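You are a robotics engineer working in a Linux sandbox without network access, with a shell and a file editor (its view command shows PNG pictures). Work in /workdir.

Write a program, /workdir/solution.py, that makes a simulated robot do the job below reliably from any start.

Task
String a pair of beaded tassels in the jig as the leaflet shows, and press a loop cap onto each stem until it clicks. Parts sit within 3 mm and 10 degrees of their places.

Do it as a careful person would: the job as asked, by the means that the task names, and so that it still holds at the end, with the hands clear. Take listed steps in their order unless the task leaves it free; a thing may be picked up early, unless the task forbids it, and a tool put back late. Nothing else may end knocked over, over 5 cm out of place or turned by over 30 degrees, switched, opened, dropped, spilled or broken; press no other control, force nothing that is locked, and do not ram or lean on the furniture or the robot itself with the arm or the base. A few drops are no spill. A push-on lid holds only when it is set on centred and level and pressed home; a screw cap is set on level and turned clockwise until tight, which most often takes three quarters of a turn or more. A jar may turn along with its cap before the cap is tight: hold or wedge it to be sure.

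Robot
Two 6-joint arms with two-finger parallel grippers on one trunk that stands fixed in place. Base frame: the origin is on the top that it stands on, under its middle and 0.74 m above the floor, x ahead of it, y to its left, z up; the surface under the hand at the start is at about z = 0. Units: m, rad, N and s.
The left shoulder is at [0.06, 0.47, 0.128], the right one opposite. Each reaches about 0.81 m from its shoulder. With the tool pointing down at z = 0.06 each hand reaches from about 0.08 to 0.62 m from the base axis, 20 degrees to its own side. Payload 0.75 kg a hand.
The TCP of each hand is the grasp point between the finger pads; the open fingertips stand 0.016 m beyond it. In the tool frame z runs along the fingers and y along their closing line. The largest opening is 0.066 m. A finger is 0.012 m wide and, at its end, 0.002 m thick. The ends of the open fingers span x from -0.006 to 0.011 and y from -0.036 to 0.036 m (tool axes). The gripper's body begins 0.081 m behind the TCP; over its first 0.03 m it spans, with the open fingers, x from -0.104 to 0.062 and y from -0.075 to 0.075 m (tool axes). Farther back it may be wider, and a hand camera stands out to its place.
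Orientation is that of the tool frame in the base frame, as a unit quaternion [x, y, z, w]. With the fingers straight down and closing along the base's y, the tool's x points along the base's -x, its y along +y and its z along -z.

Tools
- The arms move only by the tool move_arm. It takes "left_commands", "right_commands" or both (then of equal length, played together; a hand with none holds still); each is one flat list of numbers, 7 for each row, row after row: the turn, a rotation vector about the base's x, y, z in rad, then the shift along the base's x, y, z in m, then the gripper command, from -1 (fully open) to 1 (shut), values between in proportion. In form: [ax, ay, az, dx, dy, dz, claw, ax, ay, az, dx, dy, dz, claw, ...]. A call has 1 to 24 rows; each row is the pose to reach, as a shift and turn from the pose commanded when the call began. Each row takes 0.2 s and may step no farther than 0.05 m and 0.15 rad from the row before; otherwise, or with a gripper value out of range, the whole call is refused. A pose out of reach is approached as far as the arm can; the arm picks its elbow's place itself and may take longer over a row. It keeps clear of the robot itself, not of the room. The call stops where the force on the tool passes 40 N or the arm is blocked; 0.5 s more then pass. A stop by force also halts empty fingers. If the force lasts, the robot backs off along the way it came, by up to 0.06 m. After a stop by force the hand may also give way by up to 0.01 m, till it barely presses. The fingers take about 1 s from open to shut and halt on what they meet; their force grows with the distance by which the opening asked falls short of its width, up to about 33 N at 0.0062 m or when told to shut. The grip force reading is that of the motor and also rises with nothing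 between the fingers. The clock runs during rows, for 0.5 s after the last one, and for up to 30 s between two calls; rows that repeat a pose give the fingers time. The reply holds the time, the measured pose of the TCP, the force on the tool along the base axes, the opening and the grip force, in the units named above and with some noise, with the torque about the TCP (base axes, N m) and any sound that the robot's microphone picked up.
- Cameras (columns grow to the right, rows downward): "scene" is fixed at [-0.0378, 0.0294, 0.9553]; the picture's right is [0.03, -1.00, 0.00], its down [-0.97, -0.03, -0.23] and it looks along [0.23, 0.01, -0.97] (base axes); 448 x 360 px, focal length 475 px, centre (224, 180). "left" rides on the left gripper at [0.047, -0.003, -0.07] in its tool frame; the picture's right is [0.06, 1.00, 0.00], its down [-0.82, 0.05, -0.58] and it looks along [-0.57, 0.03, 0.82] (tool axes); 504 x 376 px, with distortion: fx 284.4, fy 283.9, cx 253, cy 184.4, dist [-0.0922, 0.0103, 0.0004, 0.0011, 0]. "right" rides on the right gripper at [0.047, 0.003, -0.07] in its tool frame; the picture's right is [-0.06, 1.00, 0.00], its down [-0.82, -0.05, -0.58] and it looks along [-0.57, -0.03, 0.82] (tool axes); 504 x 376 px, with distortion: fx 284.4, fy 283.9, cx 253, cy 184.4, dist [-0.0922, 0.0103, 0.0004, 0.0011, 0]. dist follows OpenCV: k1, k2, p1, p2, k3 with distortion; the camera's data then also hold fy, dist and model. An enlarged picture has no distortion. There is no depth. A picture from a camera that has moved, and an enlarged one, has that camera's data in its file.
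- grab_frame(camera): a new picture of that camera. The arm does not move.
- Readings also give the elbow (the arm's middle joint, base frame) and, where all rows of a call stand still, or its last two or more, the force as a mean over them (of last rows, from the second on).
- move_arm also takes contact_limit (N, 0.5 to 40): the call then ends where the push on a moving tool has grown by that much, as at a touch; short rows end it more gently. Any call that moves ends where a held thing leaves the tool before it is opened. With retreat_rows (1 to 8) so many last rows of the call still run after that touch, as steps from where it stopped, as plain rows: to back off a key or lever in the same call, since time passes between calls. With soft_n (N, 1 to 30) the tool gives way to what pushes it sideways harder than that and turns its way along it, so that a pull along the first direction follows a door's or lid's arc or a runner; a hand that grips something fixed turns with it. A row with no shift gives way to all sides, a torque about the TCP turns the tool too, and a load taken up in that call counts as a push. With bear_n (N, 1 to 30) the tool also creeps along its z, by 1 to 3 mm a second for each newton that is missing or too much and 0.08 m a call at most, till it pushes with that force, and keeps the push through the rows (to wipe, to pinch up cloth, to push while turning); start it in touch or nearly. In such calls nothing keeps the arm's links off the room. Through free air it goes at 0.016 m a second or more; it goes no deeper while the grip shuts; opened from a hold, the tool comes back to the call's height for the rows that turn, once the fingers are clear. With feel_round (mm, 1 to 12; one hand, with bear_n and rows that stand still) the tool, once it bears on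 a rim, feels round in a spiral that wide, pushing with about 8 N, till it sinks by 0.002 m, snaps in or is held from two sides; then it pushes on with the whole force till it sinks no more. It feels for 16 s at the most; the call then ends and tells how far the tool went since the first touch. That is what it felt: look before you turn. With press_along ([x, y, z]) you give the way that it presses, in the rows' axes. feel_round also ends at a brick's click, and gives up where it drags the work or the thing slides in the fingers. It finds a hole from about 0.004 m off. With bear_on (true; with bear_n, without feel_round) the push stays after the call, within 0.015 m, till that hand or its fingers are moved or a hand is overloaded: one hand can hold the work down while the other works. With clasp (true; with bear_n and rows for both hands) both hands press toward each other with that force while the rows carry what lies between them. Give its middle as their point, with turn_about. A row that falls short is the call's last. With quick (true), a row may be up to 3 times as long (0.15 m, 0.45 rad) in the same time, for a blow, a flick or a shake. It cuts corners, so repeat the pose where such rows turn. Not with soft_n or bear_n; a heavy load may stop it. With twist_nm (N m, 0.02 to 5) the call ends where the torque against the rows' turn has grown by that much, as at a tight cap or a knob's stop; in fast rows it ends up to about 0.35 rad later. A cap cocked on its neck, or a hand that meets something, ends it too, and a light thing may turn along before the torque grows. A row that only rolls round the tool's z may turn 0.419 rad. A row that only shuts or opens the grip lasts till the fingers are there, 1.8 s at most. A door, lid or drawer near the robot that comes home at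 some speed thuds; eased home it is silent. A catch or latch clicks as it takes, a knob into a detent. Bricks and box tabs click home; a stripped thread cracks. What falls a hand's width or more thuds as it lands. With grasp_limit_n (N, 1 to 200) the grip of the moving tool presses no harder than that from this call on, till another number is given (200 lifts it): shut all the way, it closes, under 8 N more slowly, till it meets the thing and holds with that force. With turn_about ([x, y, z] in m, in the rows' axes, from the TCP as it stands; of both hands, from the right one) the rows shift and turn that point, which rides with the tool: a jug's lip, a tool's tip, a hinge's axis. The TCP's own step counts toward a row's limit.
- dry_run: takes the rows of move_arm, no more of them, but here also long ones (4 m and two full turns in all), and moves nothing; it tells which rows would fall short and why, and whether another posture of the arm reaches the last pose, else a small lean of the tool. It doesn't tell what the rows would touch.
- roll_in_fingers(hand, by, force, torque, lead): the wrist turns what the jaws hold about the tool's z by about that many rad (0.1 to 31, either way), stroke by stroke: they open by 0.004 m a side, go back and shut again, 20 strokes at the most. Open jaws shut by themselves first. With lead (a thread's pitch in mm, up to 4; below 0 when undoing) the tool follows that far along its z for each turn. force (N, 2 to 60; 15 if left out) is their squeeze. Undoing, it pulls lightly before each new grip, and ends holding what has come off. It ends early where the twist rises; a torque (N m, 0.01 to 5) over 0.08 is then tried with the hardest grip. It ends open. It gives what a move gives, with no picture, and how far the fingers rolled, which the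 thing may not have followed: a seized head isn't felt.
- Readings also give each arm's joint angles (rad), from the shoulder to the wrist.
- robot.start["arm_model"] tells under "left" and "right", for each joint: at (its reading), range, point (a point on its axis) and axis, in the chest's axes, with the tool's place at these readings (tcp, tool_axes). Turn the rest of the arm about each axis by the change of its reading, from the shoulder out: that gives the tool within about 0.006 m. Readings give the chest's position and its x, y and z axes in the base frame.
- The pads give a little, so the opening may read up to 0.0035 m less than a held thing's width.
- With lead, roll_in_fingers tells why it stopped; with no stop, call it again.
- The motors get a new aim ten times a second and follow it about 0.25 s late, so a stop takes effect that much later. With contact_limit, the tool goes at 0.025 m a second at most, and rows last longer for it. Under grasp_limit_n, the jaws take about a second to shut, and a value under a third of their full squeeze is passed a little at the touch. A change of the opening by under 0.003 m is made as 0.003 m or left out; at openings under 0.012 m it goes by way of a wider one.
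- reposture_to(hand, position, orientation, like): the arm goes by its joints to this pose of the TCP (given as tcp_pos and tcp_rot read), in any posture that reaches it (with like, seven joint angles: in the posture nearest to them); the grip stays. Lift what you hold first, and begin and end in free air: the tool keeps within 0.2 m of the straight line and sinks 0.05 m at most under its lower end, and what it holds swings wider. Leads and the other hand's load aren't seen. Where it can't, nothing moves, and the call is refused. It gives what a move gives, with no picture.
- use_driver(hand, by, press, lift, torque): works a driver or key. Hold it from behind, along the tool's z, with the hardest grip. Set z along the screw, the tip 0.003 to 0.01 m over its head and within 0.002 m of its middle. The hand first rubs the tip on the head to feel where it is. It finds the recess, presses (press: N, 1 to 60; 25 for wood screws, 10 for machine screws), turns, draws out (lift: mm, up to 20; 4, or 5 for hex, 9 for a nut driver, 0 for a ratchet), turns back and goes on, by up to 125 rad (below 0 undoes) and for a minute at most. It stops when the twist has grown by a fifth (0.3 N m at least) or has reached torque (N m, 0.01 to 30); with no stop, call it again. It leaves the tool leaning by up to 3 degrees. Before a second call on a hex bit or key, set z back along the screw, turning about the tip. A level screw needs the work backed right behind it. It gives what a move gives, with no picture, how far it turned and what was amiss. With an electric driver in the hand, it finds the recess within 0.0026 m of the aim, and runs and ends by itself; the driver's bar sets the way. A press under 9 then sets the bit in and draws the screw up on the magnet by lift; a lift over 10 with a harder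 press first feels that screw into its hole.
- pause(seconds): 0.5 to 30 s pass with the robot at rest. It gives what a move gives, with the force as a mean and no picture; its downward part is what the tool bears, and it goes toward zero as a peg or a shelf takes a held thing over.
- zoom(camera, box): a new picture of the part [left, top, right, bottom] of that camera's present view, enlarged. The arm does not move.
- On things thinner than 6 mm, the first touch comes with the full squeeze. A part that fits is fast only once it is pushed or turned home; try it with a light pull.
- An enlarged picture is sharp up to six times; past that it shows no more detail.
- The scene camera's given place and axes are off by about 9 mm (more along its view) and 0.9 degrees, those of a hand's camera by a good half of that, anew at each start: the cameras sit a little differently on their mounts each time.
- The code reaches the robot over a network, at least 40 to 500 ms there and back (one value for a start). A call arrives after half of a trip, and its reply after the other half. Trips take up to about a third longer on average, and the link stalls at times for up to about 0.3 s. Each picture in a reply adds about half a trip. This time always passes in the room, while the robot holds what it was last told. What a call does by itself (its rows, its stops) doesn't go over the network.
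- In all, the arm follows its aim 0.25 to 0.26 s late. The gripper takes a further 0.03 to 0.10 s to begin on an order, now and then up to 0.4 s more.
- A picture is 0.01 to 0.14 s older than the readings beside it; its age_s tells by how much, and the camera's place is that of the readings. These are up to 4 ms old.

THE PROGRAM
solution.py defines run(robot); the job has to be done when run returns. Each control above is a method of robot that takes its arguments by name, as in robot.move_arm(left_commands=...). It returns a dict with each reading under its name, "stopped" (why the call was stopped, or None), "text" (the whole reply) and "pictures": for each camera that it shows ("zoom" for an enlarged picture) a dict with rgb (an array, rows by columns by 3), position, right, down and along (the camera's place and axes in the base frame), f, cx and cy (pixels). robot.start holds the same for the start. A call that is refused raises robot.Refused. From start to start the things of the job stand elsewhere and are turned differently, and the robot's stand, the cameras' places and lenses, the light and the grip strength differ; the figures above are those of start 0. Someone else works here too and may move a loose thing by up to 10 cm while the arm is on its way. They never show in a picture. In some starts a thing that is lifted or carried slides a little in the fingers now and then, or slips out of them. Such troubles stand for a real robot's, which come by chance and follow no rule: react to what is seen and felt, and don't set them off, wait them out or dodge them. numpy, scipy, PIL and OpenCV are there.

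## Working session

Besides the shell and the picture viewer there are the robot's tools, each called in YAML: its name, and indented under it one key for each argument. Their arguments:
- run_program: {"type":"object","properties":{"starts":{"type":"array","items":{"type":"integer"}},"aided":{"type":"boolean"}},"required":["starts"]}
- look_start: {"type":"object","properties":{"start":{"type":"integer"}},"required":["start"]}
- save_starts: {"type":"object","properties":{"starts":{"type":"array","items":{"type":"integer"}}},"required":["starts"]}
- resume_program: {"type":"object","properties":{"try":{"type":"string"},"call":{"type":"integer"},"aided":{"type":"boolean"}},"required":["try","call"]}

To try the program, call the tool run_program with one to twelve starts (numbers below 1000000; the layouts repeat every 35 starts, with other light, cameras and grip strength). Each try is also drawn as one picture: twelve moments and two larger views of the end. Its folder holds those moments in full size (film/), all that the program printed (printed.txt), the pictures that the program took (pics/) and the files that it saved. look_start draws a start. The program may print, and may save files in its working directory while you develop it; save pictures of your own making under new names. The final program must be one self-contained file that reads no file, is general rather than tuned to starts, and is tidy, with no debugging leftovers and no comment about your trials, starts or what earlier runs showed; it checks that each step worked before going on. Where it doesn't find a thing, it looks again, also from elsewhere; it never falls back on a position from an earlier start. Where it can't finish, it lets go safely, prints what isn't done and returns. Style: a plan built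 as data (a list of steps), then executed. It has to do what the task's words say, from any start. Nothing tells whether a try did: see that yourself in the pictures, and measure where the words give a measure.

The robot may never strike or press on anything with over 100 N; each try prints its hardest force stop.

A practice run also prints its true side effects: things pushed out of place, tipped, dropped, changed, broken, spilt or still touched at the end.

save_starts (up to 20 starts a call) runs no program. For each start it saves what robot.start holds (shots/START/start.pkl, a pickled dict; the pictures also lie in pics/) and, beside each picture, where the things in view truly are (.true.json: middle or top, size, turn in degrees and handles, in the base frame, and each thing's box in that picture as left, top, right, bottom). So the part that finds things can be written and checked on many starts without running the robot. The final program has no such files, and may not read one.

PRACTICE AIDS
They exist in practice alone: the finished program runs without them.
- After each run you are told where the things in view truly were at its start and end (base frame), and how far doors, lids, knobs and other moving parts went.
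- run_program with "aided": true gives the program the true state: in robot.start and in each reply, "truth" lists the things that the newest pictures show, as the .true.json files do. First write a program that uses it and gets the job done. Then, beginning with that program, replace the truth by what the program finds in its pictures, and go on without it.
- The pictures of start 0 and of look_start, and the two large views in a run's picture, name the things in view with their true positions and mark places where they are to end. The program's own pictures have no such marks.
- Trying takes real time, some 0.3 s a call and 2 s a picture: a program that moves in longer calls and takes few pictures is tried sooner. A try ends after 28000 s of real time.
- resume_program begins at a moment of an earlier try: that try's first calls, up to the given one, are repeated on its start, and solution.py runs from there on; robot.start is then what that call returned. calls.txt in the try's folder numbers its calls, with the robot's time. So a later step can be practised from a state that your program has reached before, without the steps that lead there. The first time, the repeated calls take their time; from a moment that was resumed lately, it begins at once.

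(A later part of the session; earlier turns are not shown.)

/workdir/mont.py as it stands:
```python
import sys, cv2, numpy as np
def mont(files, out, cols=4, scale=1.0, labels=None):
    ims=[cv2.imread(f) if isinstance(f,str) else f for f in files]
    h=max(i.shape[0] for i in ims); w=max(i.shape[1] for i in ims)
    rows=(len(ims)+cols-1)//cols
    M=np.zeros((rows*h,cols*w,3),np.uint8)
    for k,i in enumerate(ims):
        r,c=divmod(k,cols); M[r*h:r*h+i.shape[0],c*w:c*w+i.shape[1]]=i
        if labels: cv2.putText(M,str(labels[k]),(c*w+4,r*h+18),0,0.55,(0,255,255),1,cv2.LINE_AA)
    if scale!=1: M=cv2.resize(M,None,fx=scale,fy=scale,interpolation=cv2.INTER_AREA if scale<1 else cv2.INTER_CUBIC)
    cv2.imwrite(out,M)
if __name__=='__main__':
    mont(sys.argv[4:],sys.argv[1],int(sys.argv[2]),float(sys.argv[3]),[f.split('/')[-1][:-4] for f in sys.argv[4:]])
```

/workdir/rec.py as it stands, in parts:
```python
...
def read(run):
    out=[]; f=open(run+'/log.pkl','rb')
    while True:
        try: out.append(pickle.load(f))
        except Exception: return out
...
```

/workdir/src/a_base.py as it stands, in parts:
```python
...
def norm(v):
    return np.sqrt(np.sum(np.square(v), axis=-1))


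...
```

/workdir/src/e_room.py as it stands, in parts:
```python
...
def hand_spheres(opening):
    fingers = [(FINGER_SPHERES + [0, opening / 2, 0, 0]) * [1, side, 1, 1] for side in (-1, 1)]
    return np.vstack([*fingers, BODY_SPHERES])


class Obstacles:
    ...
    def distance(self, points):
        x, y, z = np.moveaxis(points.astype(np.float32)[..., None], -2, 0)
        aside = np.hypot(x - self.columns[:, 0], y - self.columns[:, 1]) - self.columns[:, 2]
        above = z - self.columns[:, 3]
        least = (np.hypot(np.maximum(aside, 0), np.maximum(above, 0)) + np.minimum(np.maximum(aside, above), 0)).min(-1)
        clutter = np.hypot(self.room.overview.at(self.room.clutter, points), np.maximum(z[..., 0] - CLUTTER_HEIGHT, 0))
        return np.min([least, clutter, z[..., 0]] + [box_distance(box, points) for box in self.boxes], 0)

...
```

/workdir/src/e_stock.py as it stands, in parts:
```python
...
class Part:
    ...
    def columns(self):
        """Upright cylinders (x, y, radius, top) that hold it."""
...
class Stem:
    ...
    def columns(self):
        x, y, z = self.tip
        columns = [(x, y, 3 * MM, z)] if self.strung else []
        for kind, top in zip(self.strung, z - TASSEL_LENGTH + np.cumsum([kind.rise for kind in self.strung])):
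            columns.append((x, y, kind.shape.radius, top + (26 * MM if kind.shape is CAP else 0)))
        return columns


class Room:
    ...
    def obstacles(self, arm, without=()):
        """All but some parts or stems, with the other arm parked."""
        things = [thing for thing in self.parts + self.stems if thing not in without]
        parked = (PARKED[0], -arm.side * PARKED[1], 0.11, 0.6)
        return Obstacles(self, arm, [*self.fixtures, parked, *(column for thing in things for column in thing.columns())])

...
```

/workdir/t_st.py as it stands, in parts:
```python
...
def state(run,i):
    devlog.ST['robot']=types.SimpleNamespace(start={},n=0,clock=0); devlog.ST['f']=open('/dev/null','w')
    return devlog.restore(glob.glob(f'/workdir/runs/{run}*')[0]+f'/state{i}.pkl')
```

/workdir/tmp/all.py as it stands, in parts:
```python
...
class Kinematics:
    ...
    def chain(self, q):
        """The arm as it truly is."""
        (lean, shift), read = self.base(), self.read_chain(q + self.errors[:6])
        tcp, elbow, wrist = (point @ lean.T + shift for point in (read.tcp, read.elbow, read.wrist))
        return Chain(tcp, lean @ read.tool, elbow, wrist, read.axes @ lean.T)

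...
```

```bash
cd /workdir && cat src/h_skills.py src/i_cap.py src/j_job.py; cat devlog.py full.py res.py
```

```text
# ---------------------------------------------------------------- picking up and putting down

GRIP_FORCE = 28
Pick = namedtuple("Pick", "arm grasp direct cost")


def choose_pick(room, stem, part):
    """The best way to take a part: by either arm, perhaps brushing other beads, perhaps only to set it down anew."""
    beads = [other for other in room.parts if other.kind.shape is not TASSEL]
    looker = next((arm for arm in room.arms if part.views and part.views[-1].kinematics is arm.kinematics), stem.arm)
    ways = [(4 * (arm is not looker) + 20 * brushing + 14 * (not direct), arm, brushing, direct)
            for arm in room.arms for brushing in (False, True) for direct in (True, False)]
    best = Pick(looker, None, False, np.inf)
    for penalty, arm, brushing, direct in sorted(ways, key=lambda way: way[0])[:None if part.known else 2]:
        if best.cost < penalty + 5:
            break
        costs = np.zeros(len(PITCHES))
        if direct:
            costs = pitch_costs(room.obstacles(arm, [stem, part]), part.kind, stem.stations(part.kind))
        near = arm.pose().axes if part.views and arm is looker else None
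        grasp = best_grasp(room.obstacles(arm, [part] + beads * brushing), part, costs, near)
        if grasp and grasp.cost + penalty < best.cost:
            best = Pick(arm, grasp, direct, grasp.cost + penalty)
    DEV('pick', part, best)  # dev
    return best


def is_above(arm, grasp):
    here = arm.pose()
    off = arm.miss(shifted(grasp.tool, grasp.way), PAD_SPOTS[1])
    return norm(off[:2]) < 10 * MM and abs(off[2]) < 15 * MM and norm(turn_of(here.axes @ grasp.tool.axes.T)) < 20 * DEG


def descend(arm, tool, way):
    """Brings the open fingers to a pose along a way, and exactly so at its end."""
    arm.settle(shifted(tool, way - 13 * MM * unit(way)), PAD_SPOTS[1], [2 * MM, 2 * MM, 5 * MM], tries=2)
    sag = arm.sag
    arm.settle(tool, PAD_SPOTS[1], [1.5 * MM, 1.5 * MM, MM], 0.15, 3)
    if arm.support > TOUCH:
        arm.sag = sag
        arm.lift(MM, 0.15)


def grip(room, arm, part, grasp):
    """Takes a part from above it and lifts it; tells whether the jaws found it."""
    kind, arm.jaws = part.kind, grasp.jaws
    descend(arm, grasp.tool, grasp.way)
    DEV('grasp', arm, grasp)  # dev
    arm.set_jaws(0, grasp_limit_n=GRIP_FORCE)
    DEV('shut', arm)  # dev
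    if max(kind.width - 4 * MM, 0.6 * MM) < arm.opening < kind.width + 1.5 * MM:
        room.parts.remove(part)
        arm.load = kind, within(inverse(arm.pose()), Pose(part.pose.position, part.pose.axes))
        if arm.load[1].axes[:, 2] @ grasp.held.axes[:, 2] < 0:
            arm.load = kind, Pose(arm.load[1].position, arm.load[1].axes @ about(0, np.pi))
    else:
        arm.set_jaws(grasp.jaws)
        part.views, part.known, part.failures = [], False, part.failures + 1
    arm.lift(norm(grasp.way), 0.4)
    return arm.load is not None


def put_down(room, arm, near):
    """Sets the load on a free spot of the table."""
    goal = resting_place(arm, room.obstacles(arm), near)
    travel(room, arm, shifted(goal, UP * APPROACH))
    descend(arm, goal, UP * APPROACH)
    kind, held = arm.load
    room.parts.append(Part({kind: Fit(*within(arm.pose(), held), 1, 1, None)}, 1.0))
    arm.load = None
    arm.set_jaws(max(kind.width + 10 * MM, 16 * MM))
    arm.lift(APPROACH)
    DEV('put down', kind.name, room.parts[-1].pose.position * 1e3)  # dev


def empty_hands(room):
    for arm in room.arms:
        if arm.is_holding():
            put_down(room, arm, arm.pose().position)
        arm.load = None


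def fetch(room, stem, kind):
    """Gets a part of a kind into a hand that can string it, and returns that arm."""
    empty_hands(room)
    for _ in range(24):
        part = room.likeliest(kind, stem.arm)
        if room.stale or part is None:
            if room.fruitless >= len(SURVEY_VARIANTS):
                break
            take_stock(room)
            continue
        part.assume(kind)
        arm, grasp, direct, _ = choose_pick(room, stem, part)
        if part.known and grasp is None:
            part.views, part.known, part.failures = [], False, part.failures + 3
        elif part.known and is_above(arm, grasp):
            if grip(room, arm, part, grasp):
                if direct:
                    room.fruitless = 0
                    return arm
                examine_load(arm)
                put_down(room, arm, (stem.socket + arm.pose().position) / 2)
        else:
            if grasp and (part.known or not part.views):
                arm.jaws, goal = grasp.jaws, shifted(grasp.tool, grasp.way)
            else:
                arm = arm if part.views else min(room.arms, key=lambda arm: -arm.side * part.pose.position[1])
                shunned = part.views[-1].position if part.views else None
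                goal = viewpoint(arm, room.obstacles(arm), part.pose.position, shunned)
            travel(room, arm, goal)
            if not examine(room, arm, part):
                room.parts.remove(part)
                room.blanks.append(part.pose.position)
                room.stale = part.surety > 0.7 and part.failures < 3
    raise Trouble(f"no {kind.name} could be found and taken")


# ---------------------------------------------------------------- stringing

# How far each try at threading aims aside, in the tool's axes.
NUDGES = np.array([0 * X, 0 * X, -X, X, -Y, Y]) * 0.8 * MM


def upright(arm, place):
    """The tool's pose, nearest to the present one, that has the held part upright at a place."""
    held, tool = arm.load[1], arm.pose().axes
    tool = swing(tool @ held.axes[:, 2], UP) @ tool
    return Pose(place - tool @ held.position, tool)


def load_stations(arm, stem):
    return stem.stations(arm.load[0], max(6 * MM, overhang(*arm.load) + 3 * MM))


def bring(room, arm, stem):
    """Carries the load near its target, and measures both."""
    examine_load(arm)
    kind, held = arm.load
    places = load_stations(arm, stem)
    tools = within(Pose(places[0], about(2, YAWS)), inverse(held))
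    costs = deliveries(room.obstacles(arm, [stem]), kind, pick_row(held, None), places)[0]
    costs += 0.15 * np.sum(np.square(arm.kinematics.posture(*tools) - arm.q), 1)
    hover = cheapest(tools, costs, f"no way to string the {kind.name} as it is held")
    if kind.shape is TASSEL:
        stem.place(np.r_[locate(room, arm, hover, SOCKET, stem.socket)[:2], JIG_SIZE[2]])
    else:
        stem.tip = locate(room, arm, hover, rod(min(stem.bare() - 2 * MM, 12 * MM)), stem.tip)


def is_astray(arm, place, lag):
    """Tells whether the load is seen tilted, or its leading end beside or above the place where it should be."""
    examine_load(arm)
    kind, pose = arm.load[0], within(arm.pose(), arm.load[1])
    off = leading_end(kind, pose) - place
    aside = norm(off[:2]) > (6 if kind.shape is TASSEL else 4) * MM
    return aside or off[2] > lag or angle_between(pose.axes[:, 2], UP) > 14 * DEG


def thread(room, arm, stem, nudge):
    """Lowers the load over the stem, or into the socket; if it meets a rim instead, lifts it again and says no."""
    travel(room, arm, upright(arm, load_stations(arm, stem)[0] + UP * 7 * MM), 0.5)
    examine_load(arm)
    above, below = load_stations(arm, stem)
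    hover, end = upright(arm, above + arm.pose().axes @ nudge * [1, 1, 0]), leading_end(*arm.load)
    arm.settle(hover, end, [0.7 * MM, 0.7 * MM, 1.8 * MM], 0.15, 6)
    DEV('hover', arm, hover, end)  # dev
    first = HOVER + 9 * MM
    depths = np.unique(np.clip([0, 24 * MM, np.inf], first, max(above[2] - below[2], first)))
    for depth in depths:
        goal, lag = shifted(hover, -UP * depth), (5.3 if depth == first else 8) * MM
        halt = arm.glide(goal, 0.1)
        DEV('down', arm, goal, end)  # dev
        arm.check_load()
        blocked = halt or arm.miss(goal, end)[2] > lag
        if blocked or depth in depths[[0, -1]] and is_astray(arm, goal.position + goal.axes @ end, lag):
            arm.follow(arm.line(shifted(hover, UP * 14 * MM)), 0.3)
            return False
    return True


def withdraw(arm, stem, opening):
    """Opens the fingers and lifts them clear of a stem."""
    arm.load = None
    arm.set_jaws(opening)
    arm.lift(max(stem.tip[2] + 30 * MM - arm.pose().position[2], 30 * MM), 0.6)


def string(room, stem, kind):
    """Puts a tassel into its socket or a part onto its stem, and sees it in its place."""
    arm = fetch(room, stem, kind)
    for nudge in NUDGES:
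        bring(room, arm, stem)
        if thread(room, arm, stem, nudge):
            withdraw(arm, stem, max(kind.width + 10 * MM, 16 * MM))
            if not confirm(room, arm, stem, kind, GLIMPSED):
                raise Trouble(f"the {kind.name} does not show in its place")
            return
    raise Trouble(f"the {kind.name} does not go on")


def confirm(room, arm, stem, kind, least):
    """Counts a part as strung unless it is not to be seen in its place."""
    stem.strung.append(kind)
    found = None
    try:
        found = find_topmost(room, arm, stem, least)
        DEV('done', arm, stem)  # dev
    finally:
        placed = found is not None or kind.shape is CAP and room.has_clicked(stem)
        if not placed:
            stem.strung.pop()
            room.stale = True
    return placed


# ---------------------------------------------------------------- the loop caps

# Where the middle of a cap's top lies when the fingertips, shut on its loop, bear on it.
TIP_SPOT = np.array([4, 0, 15.7]) * MM
LOOP_JAWS, LOOP_TOLERANCE = 18 * MM, 4 * DEG
PRESS_FORCES = (8, 14, 19, 23, 26)


def loop_error(room, cap):
    """By how much a cap has to turn for its loop to run along the jig."""
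    loop, wanted = cap.axes[:, 0], room.lengthwise()
    return (np.arctan2(np.cross(loop, wanted)[2], loop @ wanted) + np.pi / 2) % np.pi - np.pi / 2


def on_loop(cap, yaw, pitch):
    """The tool's pose with the fingertips on a cap's top."""
    axes = tool_axes(yaw, pitch)
    return Pose(cap.position + UP * KINDS["loop cap"].foot - axes @ TIP_SPOT, axes)


def choose_stroke(room, stem, cap, active):
    """An arm, a yaw to take the loop at, a yaw to turn it to, and a pitch; the turn is as complete as can be."""
    error, options = loop_error(room, cap), []
    first = np.arctan2(cap.axes[1, 0], cap.axes[0, 0])
    start, extra, share, pitch = grid([first, first + np.pi], [0, -np.pi * np.sign(error)], [1, 0.5], np.arange(-30, 31, 10) * DEG).T
    end = start + (error + extra) * share
    for arm in room.arms:
        stations = [shifted(on_loop(cap, start, pitch), UP * APPROACH)]
        stations += [on_loop(cap, yaw, pitch) for yaw in np.linspace(start, end, 6)]
        costs = pose_costs(room.obstacles(arm, [stem]), stations, LOOP_JAWS, 2 * MM)
        costs += (pitch / (12 * DEG)) ** 2 + np.abs(end - start) + 30 * (share < 1) + 3 * (arm is not active)
        options.append((costs.min(), arm, *np.c_[start, end, pitch][costs.argmin()]))
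    cost, *stroke = min(options, key=lambda option: option[0])
    if not np.isfinite(cost):
        raise Trouble("there is no way to the loop")
    return stroke


def press(room, arm, stem, goal):
    """Bears down on a cap ever harder till it clicks, and eases off."""
    for force in PRESS_FORCES:
        if room.has_clicked(stem) or arm.push(goal, TIP_SPOT, -UP * force):
            break
        DEV('down', arm, goal, TIP_SPOT)  # dev
    arm.glide(goal, 0.3)


def fasten(room, stem, kind):
    """Takes a cap by its loop, turns the loop along the jig and presses the cap home."""
    for _ in range(4):
        if stem.strung[-1] is not kind:
            string(room, stem, kind)
        arm = next((arm for arm in room.arms if not is_parked(arm)), stem.arm)
        cap = find_topmost(room, arm, stem)
        if cap is None:
            if not room.has_clicked(stem):
                stem.strung.pop()
                room.stale = True
            raise Trouble("the loop cap does not show on its stem")
        if room.has_clicked(stem) and abs(loop_error(room, cap)) < LOOP_TOLERANCE:
            return
        arm, start, end, pitch = choose_stroke(room, stem, cap, arm)
        arm.jaws = LOOP_JAWS
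        travel(room, arm, shifted(on_loop(cap, start, pitch), UP * APPROACH))
        cap = find_upright(arm, LOOPED_CAP, cap.position, 4 * MM) or cap
        descend(arm, shifted(on_loop(cap, start, pitch), UP * 2.5 * MM), UP * APPROACH)
        arm.set_jaws(0, grasp_limit_n=GRIP_FORCE)
        DEV('shut', arm)  # dev
        if arm.opening < 4 * MM:
            yaws = np.linspace(start, end, 2 + int(abs(end - start) / 0.15))
            arm.follow(list(arm.kinematics.posture(*on_loop(cap, yaws, pitch + 0 * yaws))), 0.5)
            DEV('hover', arm, on_loop(cap, end, pitch), TIP_SPOT)  # dev
            if not room.has_clicked(stem):
                press(room, arm, stem, on_loop(cap, end, pitch))
        withdraw(arm, stem, LOOP_JAWS)
    raise Trouble("the loop does not run along the jig" if room.has_clicked(stem) else "the loop cap did not click")


# ---------------------------------------------------------------- the job

Step = namedtuple("Step", "action kind stem words")
STRINGING = ["tassel", "bell cap", "silk ball", "stone spacer", "drum bead", "stone spacer", "pearl"]
# Each step of the leaflet is done on both stems before the next; the arm that ends one begins the next.
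PLAN = [Step(string, KINDS[name], stem, f"set the {name} in place")
        for n, name in enumerate(STRINGING) for stem in ((1, 0) if n % 2 else (0, 1))]
PLAN += [Step(action, KINDS["loop cap"], stem, words) for stem in (1, 0)
         for action, words in ((string, "set the loop cap on"), (fasten, "turn the loop and press the cap home"))]


def get_bearings(arms):
    """Surveys the table, calibrates the arms on what they saw, and maps the room."""
    models, views = [arm.kinematics for arm in arms], []
    for variant in range(len(SURVEY_VARIANTS)):
        try:
            views += survey(arms, variant)
            features, agreeing = calibrate(models, views)
            DEV('cal', agreeing)  # dev
            if min(agreeing) < 100:
                raise Trouble("too little shows in several pictures at once")
            motion = level(models, views)
            return Room(arms, views, features @ turn(motion[:3]).T + motion[3:])
        except MISHAPS as trouble:
            print(f"Looking again: {trouble}.")
    raise Trouble("the table could not be made out")


def recover(room, stem, kind):
    """Frees the hands after a mishap; tells whether the part has got to its place all the same."""
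    placed = False
    for arm in room.arms:
        if is_parked(arm):
            continue
        arm.set_jaws(arm.jaws)
        at_stem = norm((arm.pose().position - stem.tip)[:2]) < 25 * MM
        rise = stem.tip[2] + (30 * MM if at_stem else 0) - arm.pose().position[2]
        if arm.is_holding():
            arm.lift(max(rise, APPROACH), 0.3)
            put_down(room, arm, arm.pose().position)
            continue
        lost, arm.load = arm.load is not None, None
        arm.set_jaws(max(arm.opening, 18 * MM, (kind.width + 10 * MM) * at_stem))
        arm.lift(max(rise, APPROACH))
        placed = lost and at_stem and confirm(room, arm, stem, kind, SEEN)
        room.stale |= lost and not placed
    return placed


def carry_out(room, step):
    """Does a step, with some more tries after mishaps; tells whether it is done."""
    stem = room.stems[step.stem]
    for _ in range(7):
        try:
            step.action(room, stem, step.kind)
            return True
        except MISHAPS as trouble:
            print(f"Trouble on the {stem.arm.hand} stem: {trouble}.")
            DEV('TROUBLE', trouble)  # dev
        for _ in range(3):
            with contextlib.suppress(*MISHAPS):
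                if recover(room, stem, step.kind):
                    return True
                break
    return False


def execute(room, plan):
    """Does the steps in their order, leaving a stem alone once one of its steps has failed; gives those not done."""
    undone = []
    for step in plan:
        DEV('STEP', room, step)  # dev
        if any(failed.stem == step.stem for failed in undone) or not carry_out(room, step):
            undone.append(step)
    with contextlib.suppress(*MISHAPS):
        empty_hands(room)
    for arm in room.arms:
        with contextlib.suppress(*MISHAPS):
            park(room, arm)
    return undone


def run(robot):
    try:
        room = get_bearings([Arm(robot, hand) for hand in HANDS])
    except Trouble as trouble:
        print(f"Nothing is done: {trouble}.")
        return
    undone = execute(room, PLAN)
    for step in undone:
        print(f"Not done on the {HANDS[step.stem]} stem: {step.words}.")
    if not undone:
        print("Both tassels are strung and both caps have clicked.")
"""development only: prints and pictures"""
import sys,numpy as np,cv2,time,pickle
import sol; from sol import *
from viz import draw
np.set_printoptions(precision=1,suppress=True,linewidth=200)
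ST={'n':0,'robot':None,'off':np.zeros(3),'t0':time.time()}
def out(*a):
    r=ST['robot']
    if 'f' not in ST: ST['f']=open('dev.txt','w')
    print(f'[{r.n} {r.clock:.0f}s {time.time()-ST["t0"]:.0f}r]',*a,file=ST['f'],flush=True)
def save(tag,im):
    ST['n']+=1; cv2.putText(im,f"{ST['n']} {tag}",(3,14),0,.45,(0,255,255),1,cv2.LINE_AA); cv2.imwrite(f"d{ST['n']:03d}_{tag.split()[0]}.jpg",im)
def near_truth(p,r=.03):
    T=ST['robot'].last.get('truth',[]); return [(t['name'].split()[-2][:5],*[int(round(v)) for v in (np.array(t['centre'])+ST['off']-p)*1e3],t['tilt']) for t in T if norm((np.array(t['centre'])+ST['off']-p)[:2])<r and 'jig' not in t['name']]
def name_of(sh): return next((k.name for k in KINDS.values() if k.shape is sh),'loop cap' if sh is LOOPED_CAP else 'socket' if sh is SOCKET else 'rod')
def DEV(tag,*a):
    r=ST['robot']
    if tag in('examine','held','target'):
        sh,f,view,g=a[:4]; nm=name_of(sh)
        c=f.position+(f.axes[:,2]*.04 if sh is TASSEL and tag=='examine' else 0); rad=(.1 if tag=='examine' else .04) if sh is TASSEL else sh.extent+5*MM
        save(f'{tag} {nm} {f.score:.2f}',draw(sh,f,patch(view,c,rad),220))
        tilt=f'pitch {np.arctan2(f.axes[0,2],-f.axes[2,2])/DEG:.0f} roll {np.arcsin(f.axes[1,2])/DEG:.0f}' if tag=='held' else f'tilt {angle_between(f.axes[:,2],UP)/DEG:.0f}'
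        out(tag,nm,f'#{ST["n"]} {f.score:.2f} at',f.position*1e3,'moved',(f.position-g.position)*1e3,f'turned {angle_between(f.axes[:,2],g.axes[:,2])/DEG:.0f}' if tag=='held' else '',tilt,*([near_truth(f.position,.012),{k.name[:5]:round(x.evidence) for k,x in a[4].fits.items()},len(a[4].views)] if tag=='examine' else []),f'loop {np.arctan2(f.axes[1,0],f.axes[0,0])/DEG%180:.0f}' if sh is LOOPED_CAP and tag=='target' else '',*a[5:])
        with open('views.pkl','ab') as fh:
            v=copy.copy(view); v.rgb=cv2.imencode('.png',view.rgb)[1]; pickle.dump((ST['n'],tag,nm,tuple(f),v,tuple(g),r.last.get('truth',[]),ST['off']),fh)
    elif tag=='stock':
        room=a[0]; j=[t for t in r.start.get('truth',[]) if 'jig' in t['name']]
        if j: ST['off']=(room.jig.position-j[0]['centre'])*[1,1,0]
        out(tag,'jig',room.jig.position*1e3,f'yaw {np.arctan2(room.jig.axes[1,0],room.jig.axes[0,0])/DEG%180:.0f} off',ST['off']*1e3,' '.join(f'{p.kind.name[:5]}({p.pose.position[0]*1e3:.0f},{p.pose.position[1]*1e3:.0f}){p.surety:.1f}' for p in room.parts))
    elif tag=='pick':
        p,b=a; out(tag,p.kind.name,p.pose.position*1e3,f'known {p.known}',b.arm.hand,f'direct {b.direct} cost {b.cost:.1f}')
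    elif tag=='grasp':
        arm,g=a; out(tag,'miss',arm.miss(g.tool,PAD_SPOTS[1])*1e3,f'cost {g.cost:.1f} jaws {g.jaws*1e3:.0f} tilt {angle_between(g.tool.axes[:,2],-UP)/DEG:.0f} pitch {np.arctan2(g.held.axes[0,2],-g.held.axes[2,2])/DEG:.0f} spot',g.held.position*1e3)
    elif tag=='shut':
        arm,=a; out(tag,f'opening {arm.opening*1e3:.1f} force',r.last[arm.hand+'_finger_force'],r.last['stopped'] or '')
    elif tag in('hover','down'):
        arm,g,e=a; out(tag,'miss',arm.miss(g,e)*1e3,'F',r.last[arm.hand+'_contact_force'],f'op {arm.opening*1e3:.1f}',r.last['stopped'] or '',r.last.get('heard',''))
    elif tag=='done':
        arm,stem=a; out(tag,near_truth(stem.socket*[1,1,0])[-3:])
    elif tag=='STEP':
        room,step=a; i=next(i for i,x in enumerate(PLAN) if x is step); out(tag,i,step.words,step.stem); dump(room,f'state{i}.pkl')
    elif tag=='TROUBLE' and not isinstance(a[0],Trouble):
        import traceback; out(tag,*traceback.format_exception(a[0]))
    else: out(tag,*a)
    ST['troubles']=ST.get('troubles',0)+(tag=='TROUBLE')
    if ST['troubles']>ST.get('allowed',6) or time.time()-ST['t0']>ST.get('limit',9000): out('GUARD'); raise Guard()
class Guard(Exception): pass
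def named(): return {'robot':ST['robot'],**KINDS}
def dump(room,f):
    N={id(v):k for k,v in named().items()}
    class P(pickle.Pickler):
        def persistent_id(s,o): return N.get(id(o))
    room.overview.layers=None; P(open(f,'wb')).dump((room,ST['off'],ST['robot'].n))
def restore(f):
    class U(pickle.Unpickler):
        def persistent_load(s,k): return named()[k]
    room,ST['off'],n=U(open(f,'rb')).load(); ST['robot'].n=n; ST['robot'].last=ST['robot'].start; return room
sol.DEV=DEV
from load import load
S=load(); import devlog,time
def main(robot):
    devlog.ST.update(robot=robot,n=0,t0=time.time(),troubles=0); devlog.ST.pop('f',None)
    try: S.run(robot)
    except devlog.Guard: print('GUARD')
from load import load
S=load(); import devlog,glob
def main(robot):
    run,i,j=open('/workdir/tmp/resume.txt').read().split(); devlog.ST['robot']=robot
    room=devlog.restore(glob.glob(f'/workdir/runs/{run}*')[0]+f'/state{i}.pkl')
    try: print(S.execute(room,S.PLAN[int(i):int(j)]))
    except devlog.Guard: print('GUARD')
```

```bash
cd /workdir && cat seg.sh show.sh calls.py t_st.py load.py; sh seg.sh 023_start69 4 | cut -c1-220 | head -40; ls runs/023_start69 | head -20
```

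```text
# seg.sh RUN step [grep -v pattern]
sed -n "/\] STEP $2 /,/\] STEP $(($2+1)) /p" $(ls -d /workdir/runs/$1* | head -1)/dev.txt | grep -v "${3:-zzzz}" | sed 's/ [0-9]*s [0-9]*r\]/]/; s/  */ /g; s/\[ /[/g' | cut -c1-${4:-170}
# show.sh RUNPREFIX [first last] : montage of the dev pictures
cd /workdir; d=$(ls -d runs/$1* | tail -1); python3 - $d ${2:-0} ${3:-999} <<'P'
import sys,glob; from mont import mont
F=[f for f in sorted(glob.glob(sys.argv[1]+'/d[0-9]*.jpg')) if int(sys.argv[2])<=int(f.split('/')[-1][1:4])<=int(sys.argv[3])]
mont(F,'tmp/m.png',min(7,len(F)))
P
import rec,sys,glob,numpy as np
L=rec.read(glob.glob('runs/'+sys.argv[1]+'*')[0])
for i in range(int(sys.argv[2]),int(sys.argv[3])+1):
    n,k,r=L[i]
    if n!='move_arm': print(i,n); continue
    for h in('left','right'):
        if h+'_commands' in k: print(i,h,len(k[h+'_commands'])//7,r.get('clock'),r.get(h+'_tcp_pos'),'q',r.get(h+'_joint angles'),'F',r.get(h+'_contact_force'),r.get(h+'_opening'),r.get('stopped') or '',r.get('heard',''),r.get('refused',''),'|',r.get('text','').split('\n')[0][:200])
from load import load
S=load(); from sol import *
import devlog,glob,types
def state(run,i):
    devlog.ST['robot']=types.SimpleNamespace(start={},n=0,clock=0); devlog.ST['f']=open('/dev/null','w')
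    return devlog.restore(glob.glob(f'/workdir/runs/{run}*')[0]+f'/state{i}.pkl')
import glob,sys,types
def load(extra=''):
    m=types.ModuleType('sol'); sys.modules['sol']=m
    for f in sorted(glob.glob('/workdir/src/*.py')): exec(compile(open(f).read(),f,'exec'),m.__dict__)
    exec(extra,m.__dict__); return m
[172] STEP 4 set the silk ball in place 0
[172] pick silk ball [318.3 243.7 16.6] known False left direct True cost 0.9
[174] examine silk ball #42 0.74 at [316.5 245. 19.6] moved [-1.8 1.3 3. ] tilt 5 [('silk', 1, -1, 0, 5)] {'tasse': -1, 'silk ': 51} 1 pink
[174] pick silk ball [316.5 245. 19.6] known True left direct True cost 0.6
[176] grasp miss [-0.9 -0.4 0.6] cost 0.6 jaws 37 tilt 0 pitch 0 spot [4. 0. 8.]
[177] shut opening 24.5 force 25.9 
[179] held silk ball #43 0.65 at [3.7 -0. 6.6] moved [0.5 0.7 -0.2] turned 61 pitch -13 roll -60 
[181] target rod #44 0.22 at [282. 168.3 177.4] moved [-6.7 5.9 -0. ] tilt 1 plain
[183] target rod #45 0.65 at [288.7 163.4 176.6] moved [-0. 1. -0.9] tilt 0 brass
[185] target rod #46 0.26 at [286.8 168.2 174.5] moved [-1.9 5.8 -3. ] tilt 0 brass
[187] target rod #47 0.66 at [288.2 164.9 177.4] moved [-0.6 2.4 -0. ] tilt 0 brass
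[187] crossing [288.4 164.6 177.1] [0.2]
[189] held silk ball #48 0.43 at [4. 0.1 6.6] moved [0.3 0.1 0. ] turned 70 pitch -30 roll 9 
[196] hover miss [0.6 -0.2 -0.6] F [1.6, 2.7, 0.6] op 24.6 
[197] down miss [2. 0.8 0.6] F [3.8, -2.8, 8.1] op 24.6 
[198] held silk ball #49 0.31 at [3.7 0.1 6.9] moved [-0.3 0.1 0.3] turned 3 pitch -28 roll 10 
[199] down miss [2.8 0.4 1.5] F [3.4, -3.8, 7.6] op 24.6 
[200] down miss [2.6 2.1 1.7] F [2.3, -1.4, 8.0] op 24.6 
[201] held silk ball #50 0.29 at [3.5 0.2 7.1] moved [-0.2 0. 0.2] turned 2 pitch -29 roll 11 
[205] target silk ball #51 0.16 at [285.2 166.7 102.4] moved [-3.2 2.1 -0.1] tilt 2 brass
[207] target silk ball #52 0.12 at [290.6 162.7 102.5] moved [2.2 -1.9 0. ] tilt 1 brass
[209] target silk ball #53 0.15 at [284.2 166.3 102.4] moved [-4.2 1.7 -0. ] tilt 1 brass
[209] done [('pink', -1, 1, 96, 0), ('bell', 0, 2, 84, 0)]
[209] TROUBLE the silk ball does not show in its place
[252] stock jig [241.4 143.4 40.1] yaw 22 off [0.4 -1.6 0. ] silk (210,-154)1.0 drum (550,263)1.0 spare(412,345)1.0 stone(179,-50)1.0 loop (264,-134)1.0 stone(392,-142)1.
[252] pick silk ball [351. 122.2 8.8] known False left direct True cost 17.6
[254] examine silk ball #54 0.20 at [359.5 113.1 13.4] moved [8.4 -9.1 4.6] tilt 72 [] {'tasse': -7, 'silk ': -2} 1 plain
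[254] pick silk ball [407.8 501.4 13.1] known False left direct True cost 7.4
[257] examine silk ball #55 0.21 at [402.7 498.8 12.8] moved [-5.1 -2.6 -0.3] tilt 41 [] {'tasse': -4, 'silk ': -2} 1 pink
[298] stock jig [240.8 143.3 40.3] yaw 22 off [-0.2 -1.7 0. ] silk (206,-159)1.0 drum (551,263)1.0 spare(412,345)1.0 stone(402,-164)1.0 pearl(175,-209)1.0 stone(180,-51)1
[298] pick silk ball [206.1 -158.9 16.6] known False left direct True cost 2.8
[300] examine silk ball #56 0.76 at [198.3 -151. 17.2] moved [-7.8 7.8 0.6] tilt 0 [('silk', 1, -1, 3, 0)] {'tasse': -1, 'silk ': 52} 1 pink
[300] pick silk ball [198.3 -151. 17.2] known True left direct True cost 2.5
[302] examine silk ball #57 0.76 at [198.3 -151.3 17.2] moved [0. -0.3 0. ] tilt 0 [('silk', 1, 0, 3, 0)] {'silk ': 51} 2 pink
[302] pick silk ball [198.3 -151.3 17.2] known True left direct True cost 2.5
[304] grasp miss [-0. 0.1 0.2] cost 2.5 jaws 37 tilt 20 pitch 20 spot [4. 0. 10.5]
[305] shut opening 24.6 force 25.5 
[307] held silk ball #58 0.71 at [5.2 -0.2 6.1] moved [-1.4 0.7 -0.9] turned 1 pitch 20 roll -1 
[309] target rod #59 0.64 at [285.7 162.2 177.1] moved [-2.7 -2.4 -0. ] tilt 1 brass
[311] target rod #60 0.68 at [285.4 162.6 177.1] moved [-3. -2. -0.] tilt 1 brass
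calls.txt
d001_examine.jpg
d002_held.jpg
d003_target.jpg
d004_target.jpg
d005_held.jpg
d006_held.jpg
d007_target.jpg
d008_target.jpg
d009_held.jpg
d010_held.jpg
d011_held.jpg
d012_target.jpg
d013_examine.jpg
d014_held.jpg
d015_examine.jpg
d016_held.jpg
d017_target.jpg
d018_target.jpg
d019_held.jpg
```

```bash
cd /workdir && sh seg.sh 023_start65 16 | cut -c1-220 | head -40; python3 calls.py 023_start65 470 485 | cut -c1-250
```

```text
[462] STEP 16 set the loop cap on 0
[462] pick loop cap [211.3 357.7 5.5] known False left direct True cost 6.9
[465] examine loop cap #129 0.67 at [211.7 357.3 5.8] moved [0.4 -0.4 0.3] tilt 89 [('loop', -2, 2, 0, 90)] {'bell ': 2, 'loop ': 40} 1 brass
[465] pick loop cap [211.7 357.3 5.9] known False left direct True cost 6.9
[467] examine loop cap #130 0.70 at [212. 358.2 5.2] moved [0.3 0.8 -0.6] tilt 90 [('loop', -3, 1, 1, 90)] {'bell ': 0, 'loop ': 77} 2 brass
[467] pick loop cap [212. 358.2 5.2] known True left direct True cost 8.8
[469] examine loop cap #131 0.66 at [211.7 357. 5.7] moved [-0.3 -1.1 0.4] tilt 89 [('loop', -2, 2, 0, 90)] {'loop ': 40} 3 brass
[469] pick loop cap [211.7 357. 5.7] known True left direct True cost 7.4
[474] grasp miss [1.5 -1.3 1.7] cost 7.4 jaws 24 tilt 9 pitch 80 spot [2. 0. 13.]
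[475] shut opening 12.0 force 24.7 
[477] held loop cap #132 0.64 at [4.4 0.6 14.1] moved [-1.3 -0.4 -1.1] turned 1 pitch 79 roll -0 
[479] target rod #133 0.14 at [234.4 95.8 177.9] moved [6.2 2.7 -0. ] tilt 0 plain
[481] target rod #134 0.30 at [223.2 90.4 181.2] moved [-5. -2.7 3.2] tilt 0 plain
[483] target rod #135 0.17 at [235.9 88. 174.5] moved [7.6 -5.1 -3.4] tilt 0 plain
[485] target rod #136 0.42 at [235.5 92.4 174.1] moved [7.3 -0.7 -3.8] tilt 0 brass
[487] target rod #137 0.30 at [232.7 88.2 174.9] moved [4.5 -4.9 -3.1] tilt 0 other
[489] target rod #138 0.63 at [237.6 90.5 175.7] moved [9.3 -2.7 -2.3] tilt 0 plain
[489] crossing [240. 93.6 177.1] [0.3]
[491] held loop cap #139 0.66 at [4.4 0.5 13.6] moved [0.1 -0.1 -0.5] turned 0 pitch 78 roll -0 
[492] hover miss [0.1 -0. -0. ] F [0.6, 0.3, 3.6] op 12.0 
[493] down miss [0.4 -0.7 2.1] F [2.6, -1.0, 5.7] op 12.0 
[494] held loop cap #140 0.64 at [4.7 0.4 13.1] moved [0.2 -0.1 -0.5] turned 0 pitch 78 roll -0 
[497] target loop cap #141 0.61 at [240.4 93.6 176.8] moved [0.4 -0. 0.1] tilt 0 loop 2 brass
[497] done [('stone', 12, 1, 150, 0), ('pearl', 12, 1, 162, 0), ('loop', 13, 1, 183, 0)]
[497] STEP 17 turn the loop and press the cap home 0
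470 left 4 817.1 [0.2149, 0.3512, 0.0355] q [0.679, -0.426, 0.0, 2.698, -0.038, 0.689, 0.276] F [-0.5, 1.6, 3.7] 0.0237    | clock: 817.1
471 left 3 818.4 [0.2172, 0.3502, 0.0402] q [0.677, -0.449, 0.0, 2.698, -0.04, 0.688, 0.265] F [4.0, -2.7, -2.5] 0.0237    | clock: 818.4
472 left 5 820.0 [0.2154, 0.3505, 0.0203] q [0.682, -0.374, 0.0, 2.733, -0.047, 0.59, 0.284] F [0.1, -0.4, 5.4] 0.0237    | clock: 820.0
473 left 2 821.0 [0.2156, 0.3518, 0.0185] q [0.675, -0.363, 0.0, 2.733, -0.047, 0.585, 0.276] F [-4.1, 1.3, 3.7] 0.0237    | clock: 821.0
474 left 3 822.3 [0.2178, 0.3491, 0.0214] q [0.684, -0.377, 0.0, 2.733, -0.054, 0.578, 0.291] F [-0.4, 1.9, -2.8] 0.0235    | clock: 822.3
475 left 1 823.5 [0.2186, 0.3481, 0.0225] q [0.686, -0.379, 0.0, 2.731, -0.058, 0.574, 0.304] F [3.7, -1.9, -0.6] 0.012    | clock: 823.5
476 left 4 824.9 [0.2205, 0.3462, 0.0558] q [0.686, -0.489, 0.0, 2.663, -0.042, 0.747, 0.283] F [0.8, -2.3, -6.8] 0.012    | clock: 824.9
477 zoom
478 left 18 830.7 [0.2199, 0.0716, 0.1836] q [0.735, 0.154, 0.0, 2.046, 1.454, 1.248, 1.127] F [-8.1, 12.4, 1.5] 0.012    | clock: 830.7
479 zoom
480 left 4 832.8 [0.2911, 0.0983, 0.1884] q [0.552, 0.278, 0.0, 1.901, 1.419, 1.429, 1.035] F [-7.0, 3.6, -0.2] 0.012    | clock: 832.8
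481 zoom
482 left 4 834.9 [0.2506, 0.1706, 0.1927] q [0.424, 0.079, 0.0, 2.169, 1.344, 1.517, 0.949] F [7.7, -5.0, -4.3] 0.012    | clock: 834.9
483 zoom
484 left 5 837.1 [0.3076, 0.0701, 0.1812] q [0.59, 0.368, 0.0, 1.766, 1.41, 1.405, 1.098] F [-6.6, 6.4, 1.2] 0.012    | clock: 837.1
485 zoom
```

```bash
cd /workdir && cat tmp/jm.py; cat > tmp/t65.py <<'E'
from t_st import *
import rec
np.set_printoptions(precision=3,suppress=True,linewidth=200)
room=state('023_start65',16)
L=rec.read(glob.glob('runs/023_start65*')[0])
for i in range(474,490):
    n,k,r=L[i]
    j=[t for t in r.get('truth',[]) if 'jig' in t['name']]
    print(i,n,[(t['centre'],t.get('turn')) for t in j])
print(room.jig.position, [ (s.socket,s.tip,[k.name for k in s.strung]) for s in room.stems])
for s in room.stems: print(np.array(s.columns()))
E
PYTHONPATH=.:$PYTHONPATH python3 tmp/t65.py; ls runs/023_start65/film runs/023_start65/pics | head -30
```

```text
import rec,glob,sys,numpy as np
for d in sorted(sum((glob.glob(f'runs/{a}*') for a in sys.argv[1:]),[])):
    L=rec.read(d); last={}; li={}
    for i,(n,k,r) in enumerate(L):
        for t in r.get('truth',[]) if n in('start','zoom','grab_frame') else []:
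            if 'jig' in t['name'] or 'board' in t['name']:
                key=t['name'][-5:]+('L' if t['centre'][1]>0.1 and 'board' in t['name'] else ''); c=np.array(t['centre'][:2]+[t['yaw']*.001])
                if key in last and (np.abs(c-last[key])>0.0025).any(): print(d[5:],key,li[key],'->',i,np.round((c-last[key])*1e3))
                last[key]=c; li[key]=i
474 move_arm [([0.233, 0.04, 0.021], None)]
475 move_arm [([0.233, 0.04, 0.021], None)]
476 move_arm [([0.233, 0.04, 0.021], None)]
477 zoom [([0.233, 0.04, 0.021], None)]
478 move_arm [([0.237, 0.04, 0.022], None)]
479 zoom [([0.237, 0.04, 0.022], None)]
480 move_arm [([0.24, 0.041, 0.021], None)]
481 zoom [([0.24, 0.041, 0.021], None)]
482 move_arm [([0.24, 0.041, 0.021], None)]
483 zoom [([0.24, 0.041, 0.021], None)]
484 move_arm [([0.24, 0.041, 0.021], None)]
485 zoom [([0.24, 0.041, 0.021], None)]
486 move_arm [([0.24, 0.041, 0.021], None)]
487 zoom [([0.24, 0.041, 0.021], None)]
488 move_arm [([0.24, 0.041, 0.021], None)]
489 zoom [([0.24, 0.041, 0.021], None)]
[0.228 0.043 0.04 ] [(array([0.228, 0.093, 0.04 ]), array([0.228, 0.093, 0.178]), ['tassel', 'bell cap', 'silk ball', 'stone spacer', 'drum bead', 'stone spacer', 'pearl']), (array([ 0.228, -0.007,  0.04 ]), array([ 0.228, -0.008,  0.177]), ['tassel', 'bell cap', 'silk ball', 'stone spacer', 'drum bead', 'stone spacer', 'pearl', 'loop cap'])]
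[[0.228 0.093 0.003 0.178]
 [0.228 0.093 0.013 0.076]
 [0.228 0.093 0.013 0.092]
 [0.228 0.093 0.013 0.115]
 [0.228 0.093 0.01  0.124]
 [0.228 0.093 0.01  0.146]
 [0.228 0.093 0.01  0.155]
 [0.228 0.093 0.009 0.169]]
[[ 0.228 -0.008  0.003  0.177]
 [ 0.228 -0.008  0.013  0.075]
 [ 0.228 -0.008  0.013  0.091]
 [ 0.228 -0.008  0.013  0.114]
 [ 0.228 -0.008  0.01   0.123]
 [ 0.228 -0.008  0.01   0.145]
 [ 0.228 -0.008  0.01   0.154]
 [ 0.228 -0.008  0.009  0.168]
 [ 0.228 -0.008  0.006  0.194]]
runs/023_start65/film:
00_0s.png
01_22s.png
02_87s.png
03_113s.png
04_143s.png
05_209s.png
06_260s.png
07_368s.png
08_460s.png
09_576s.png
10_815s.png
11_880s.png

runs/023_start65/pics:
000_left.json
000_left.png
000_right.json
000_right.png
000_scene.json
000_scene.png
004_left.json
004_left.png
005_right.json
005_right.png
007_left.json
007_left.png
008_right.json
008_right.png
011_left.json
```

```bash
cd /workdir && cat > tmp/t65.py <<'E'
from t_st import *
import rec
np.set_printoptions(precision=1,suppress=True,linewidth=200)
room=state('023_start65',16)
L=rec.read(glob.glob('runs/023_start65*')[0])
arm=room.arms[0]
for i in (478,480,482,484):
    n,k,r=L[i]
    arm.read(r); arm.jaws=arm.opening
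    ch=arm.kinematics.chain(arm.q); sp=hand_spheres(arm.opening)
    P=ch.tcp+sp[:,:3]@ch.tool.T
    print(i,'tcp',ch.tcp*1e3,'tool z',ch.tool[:,2]*100,'x',ch.tool[:,0]*100,'wrist',ch.wrist*1e3,'elbow',ch.elbow*1e3)
    ob=room.obstacles(arm); d=ob.distance(P)-sp[:,3]
    for j in np.argsort(d)[:3]: print('   ',sp[j]*1e3,P[j]*1e3,round(d[j]*1e3,1))
    for s in room.stems:
        print('   tip in tool',(s.tip-ch.tcp)@ch.tool*1e3, 'top',(s.tip+UP*.016-ch.tcp)@ch.tool*1e3,'socket',(s.socket-ch.tcp)@ch.tool*1e3)
    print('  jig corners in tool',((room.jig.position+JIG.bodies[0][:4]@room.jig.axes.T)-ch.tcp)@ch.tool*1e3)
print(L[0][2].keys() if isinstance(L[0][2],dict) else '')
E
PYTHONPATH=.:$PYTHONPATH python3 tmp/t65.py; ls runs/023_start65/pics | grep -E "^(47|48)"
```

```text
478 tcp [216.1  76.2 187.1] tool z [-51.2 -81.9 -25.8] x [ -7.7 -25.5  96.4] wrist [318.5 239.8 238.6] elbow [138.5 401.8 415.7]
    [ -6.2 -13.  -14.2   9.4] [235.1  82.7 183.9] 1.7
    [ -9.4 -16.4 -30.2  14.1] [246.4  94.9 184.7] 2.5
    [ -6.2  13.  -14.2   9.4] [212.7  96.1 185.6] 5.5
   tip in tool [-14.1  -2.3 -17.7] top [  1.3  -1.2 -21.8] socket [-147.1  -11.1   17.8]
   tip in tool [ 11.  -54.1  65. ] top [ 26.4 -53.   60.9] socket [-121.4  -63.4  100. ]
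  jig corners in tool [[-152.6   36.7    7.4]
 [-109.8  -51.5  146.2]
 [-115.3 -111.2  109.9]
 [-158.1  -22.9  -28.9]]
480 tcp [287.4 103.3 191.5] tool z [-50.9 -84.  -18.7] x [-10.9 -15.3  98.2] wrist [389.1 271.2 228.9] elbow [179.  399.3 400.6]
    [-102.    0. -118.   36.] [358.5 218.1 113.4] 40.8
    [-0.5  7.  14.8  1. ] [273.9  94.6 188.2] 41.1
    [-1.2  7.8 10.8  2.2] [275.3  98.5 188.2] 41.4
   tip in tool [-5.4 45.3 41.2] top [10.3 45.1 38.2] socket [-140.9   47.7   67. ]
   tip in tool [  9.4  -7.  126. ] top [ 25.1  -7.3 123. ] socket [-125.5   -5.2  151.3]
  jig corners in tool [[-141.8   95.7   55.7]
 [-116.3    6.3  198.1]
 [-124.   -53.2  162.1]
 [-149.4   36.1   19.7]]
482 tcp [246.9 175.2 196.4] tool z [-51.1 -83.8 -19. ] x [-10.8 -15.7  98.2] wrist [349.  342.7 234.5] elbow [135.8 437.8 422.9]
    [-0.5 -7.  14.8  1. ] [245.3 159.2 193.2] 63.7
    [ 3.8 -7.  14.8  1. ] [244.8 158.6 197.4] 64.7
    [-1.2 -7.8 10.8  2.2] [248.1 162.3 193.2] 65.9
   tip in tool [ -3.2 -26.8  81.9] top [ 12.5 -27.   78.8] socket [-138.6  -25.   108.1]
   tip in tool [ 12.  -79.4 166.5] top [ 27.7 -79.5 163.4] socket [-122.8  -78.1  192.2]
  jig corners in tool [[-139.7   23.    97. ]
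 [-113.5  -66.6  239. ]
 [-121.1 -126.1  202.9]
 [-147.3  -36.5   60.8]]
484 tcp [303.8  75.3 184. ] tool z [-51.7 -83.1 -20.6] x [-10.8 -17.5  97.9] wrist [407.2 241.3 225.1] elbow [196.6 381.3 386.5]
    [-102.    0. -118.   36.] [375.9 191.2 108.5] 25.2
    [   0.    0. -200.   52.] [407.3 241.5 225.2] 37.2
    [ -70.    0. -118.   34.] [372.5 185.6 139.8] 46.3
   tip in tool [-0.9 73.5 25.6] top [14.8 73.5 22.3] socket [-135.9   73.9   54. ]
   tip in tool [ 16.1  20.3 109.5] top [ 31.8  20.3 106.2] socket [-118.3   20.2  137.3]
  jig corners in tool [[-137.5  122.    43.3]
 [-108.4   31.3  184.1]
 [-116.   -27.9  147.5]
 [-145.2   62.8    6.7]]
dict_keys(['stopped', 'text', 'clock', 'left_tcp_pos', 'left_tcp_rot', 'left_contact_force', 'left_wrist_torque', 'left_opening', 'left_finger_force', 'left_joint angles', 'left_elbow', 'right_tcp_pos', 'right_tcp_rot', 'right_contact_force', 'right_wrist_torque', 'right_opening', 'right_finger_force', 'right_joint angles', 'right_elbow', 'chest position', 'chest axes', 'truth', 'pictures', 'arm_model'])
472_zoom.json
472_zoom.png
476_zoom.json
476_zoom.png
478_zoom.json
478_zoom.png
480_zoom.json
480_zoom.png
485_zoom.json
485_zoom.png
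487_zoom.json
487_zoom.png
489_zoom.json
489_zoom.png
```

```bash
cd /workdir && cat > tmp/t69.py <<'E'
from t_st import *
import rec
np.set_printoptions(precision=1,suppress=True,linewidth=200)
room=state('023_start69',4)
L=rec.read(glob.glob('runs/023_start69*')[0])
arm=room.arms[0]
pins=np.array([c for c in room.fixtures if c[2]==2.5*MM])
for i in (176,177,178):
    n,k,r=L[i]
    arm.read(r)
    ch=arm.kinematics.chain(arm.q)
    P=(np.c_[pins[:,:2],pins[:,3]]-ch.tcp)@ch.tool
    print(i,n,'tcp',ch.tcp*1e3,r['left_contact_force'],r['left_opening'],'pin in tool',P[np.argmin(norm(P))]*1e3)
    print([(t['name'],t['centre'],t['tilt']) for t in r.get('truth',[]) if 'board' in t['name'] or 'silk' in t['name']])
E
PYTHONPATH=.:$PYTHONPATH python3 tmp/t69.py; ls runs/023_start69/pics | grep -E "^(17|18)"; python3 - <<'E'
from mont import mont
import glob
F=sorted(glob.glob('/workdir/runs/023_start69/pics/17*png')+glob.glob('/workdir/runs/023_start69/pics/18[0-4]*png'))
print(F); mont(F,'/workdir/tmp/m.png',3)
E
```

```text
176 move_arm tcp [316.5 248.5  28.2] [1.4, -1.5, 4.7] 0.0375 pin in tool [ 2.5  7.4 13.2]
[('pink silk ball', [0.317, 0.246, 0.02], 5), ('pink silk ball', [0.212, -0.138, 0.02], 0), ('blue silk ball', [0.253, 0.249, 0.02], 0)]
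177 move_arm tcp [316.5 248.3  26.3] [3.6, -6.3, 4.8] 0.0245 pin in tool [ 2.2  7.4 11.3]
[('pink silk ball', [0.315, 0.245, 0.02], 5), ('pink silk ball', [0.212, -0.138, 0.02], 0), ('blue silk ball', [0.251, 0.249, 0.02], 0)]
178 move_arm tcp [317.1 248.4  57.9] [0.9, -0.2, -9.3] 0.0245 pin in tool [ 2.7  8.  42.9]
[('pink silk ball', [0.316, 0.245, 0.051], 14), ('pink silk ball', [0.212, -0.138, 0.02], 0), ('blue silk ball', [0.251, 0.249, 0.052], 13)]
170_zoom.json
170_zoom.png
173_zoom.json
173_zoom.png
176_zoom.json
176_zoom.png
180_zoom.json
180_zoom.png
186_zoom.json
186_zoom.png
188_zoom.json
188_zoom.png
['/workdir/runs/023_start69/pics/170_zoom.png', '/workdir/runs/023_start69/pics/173_zoom.png', '/workdir/runs/023_start69/pics/176_zoom.png', '/workdir/runs/023_start69/pics/180_zoom.png']
```

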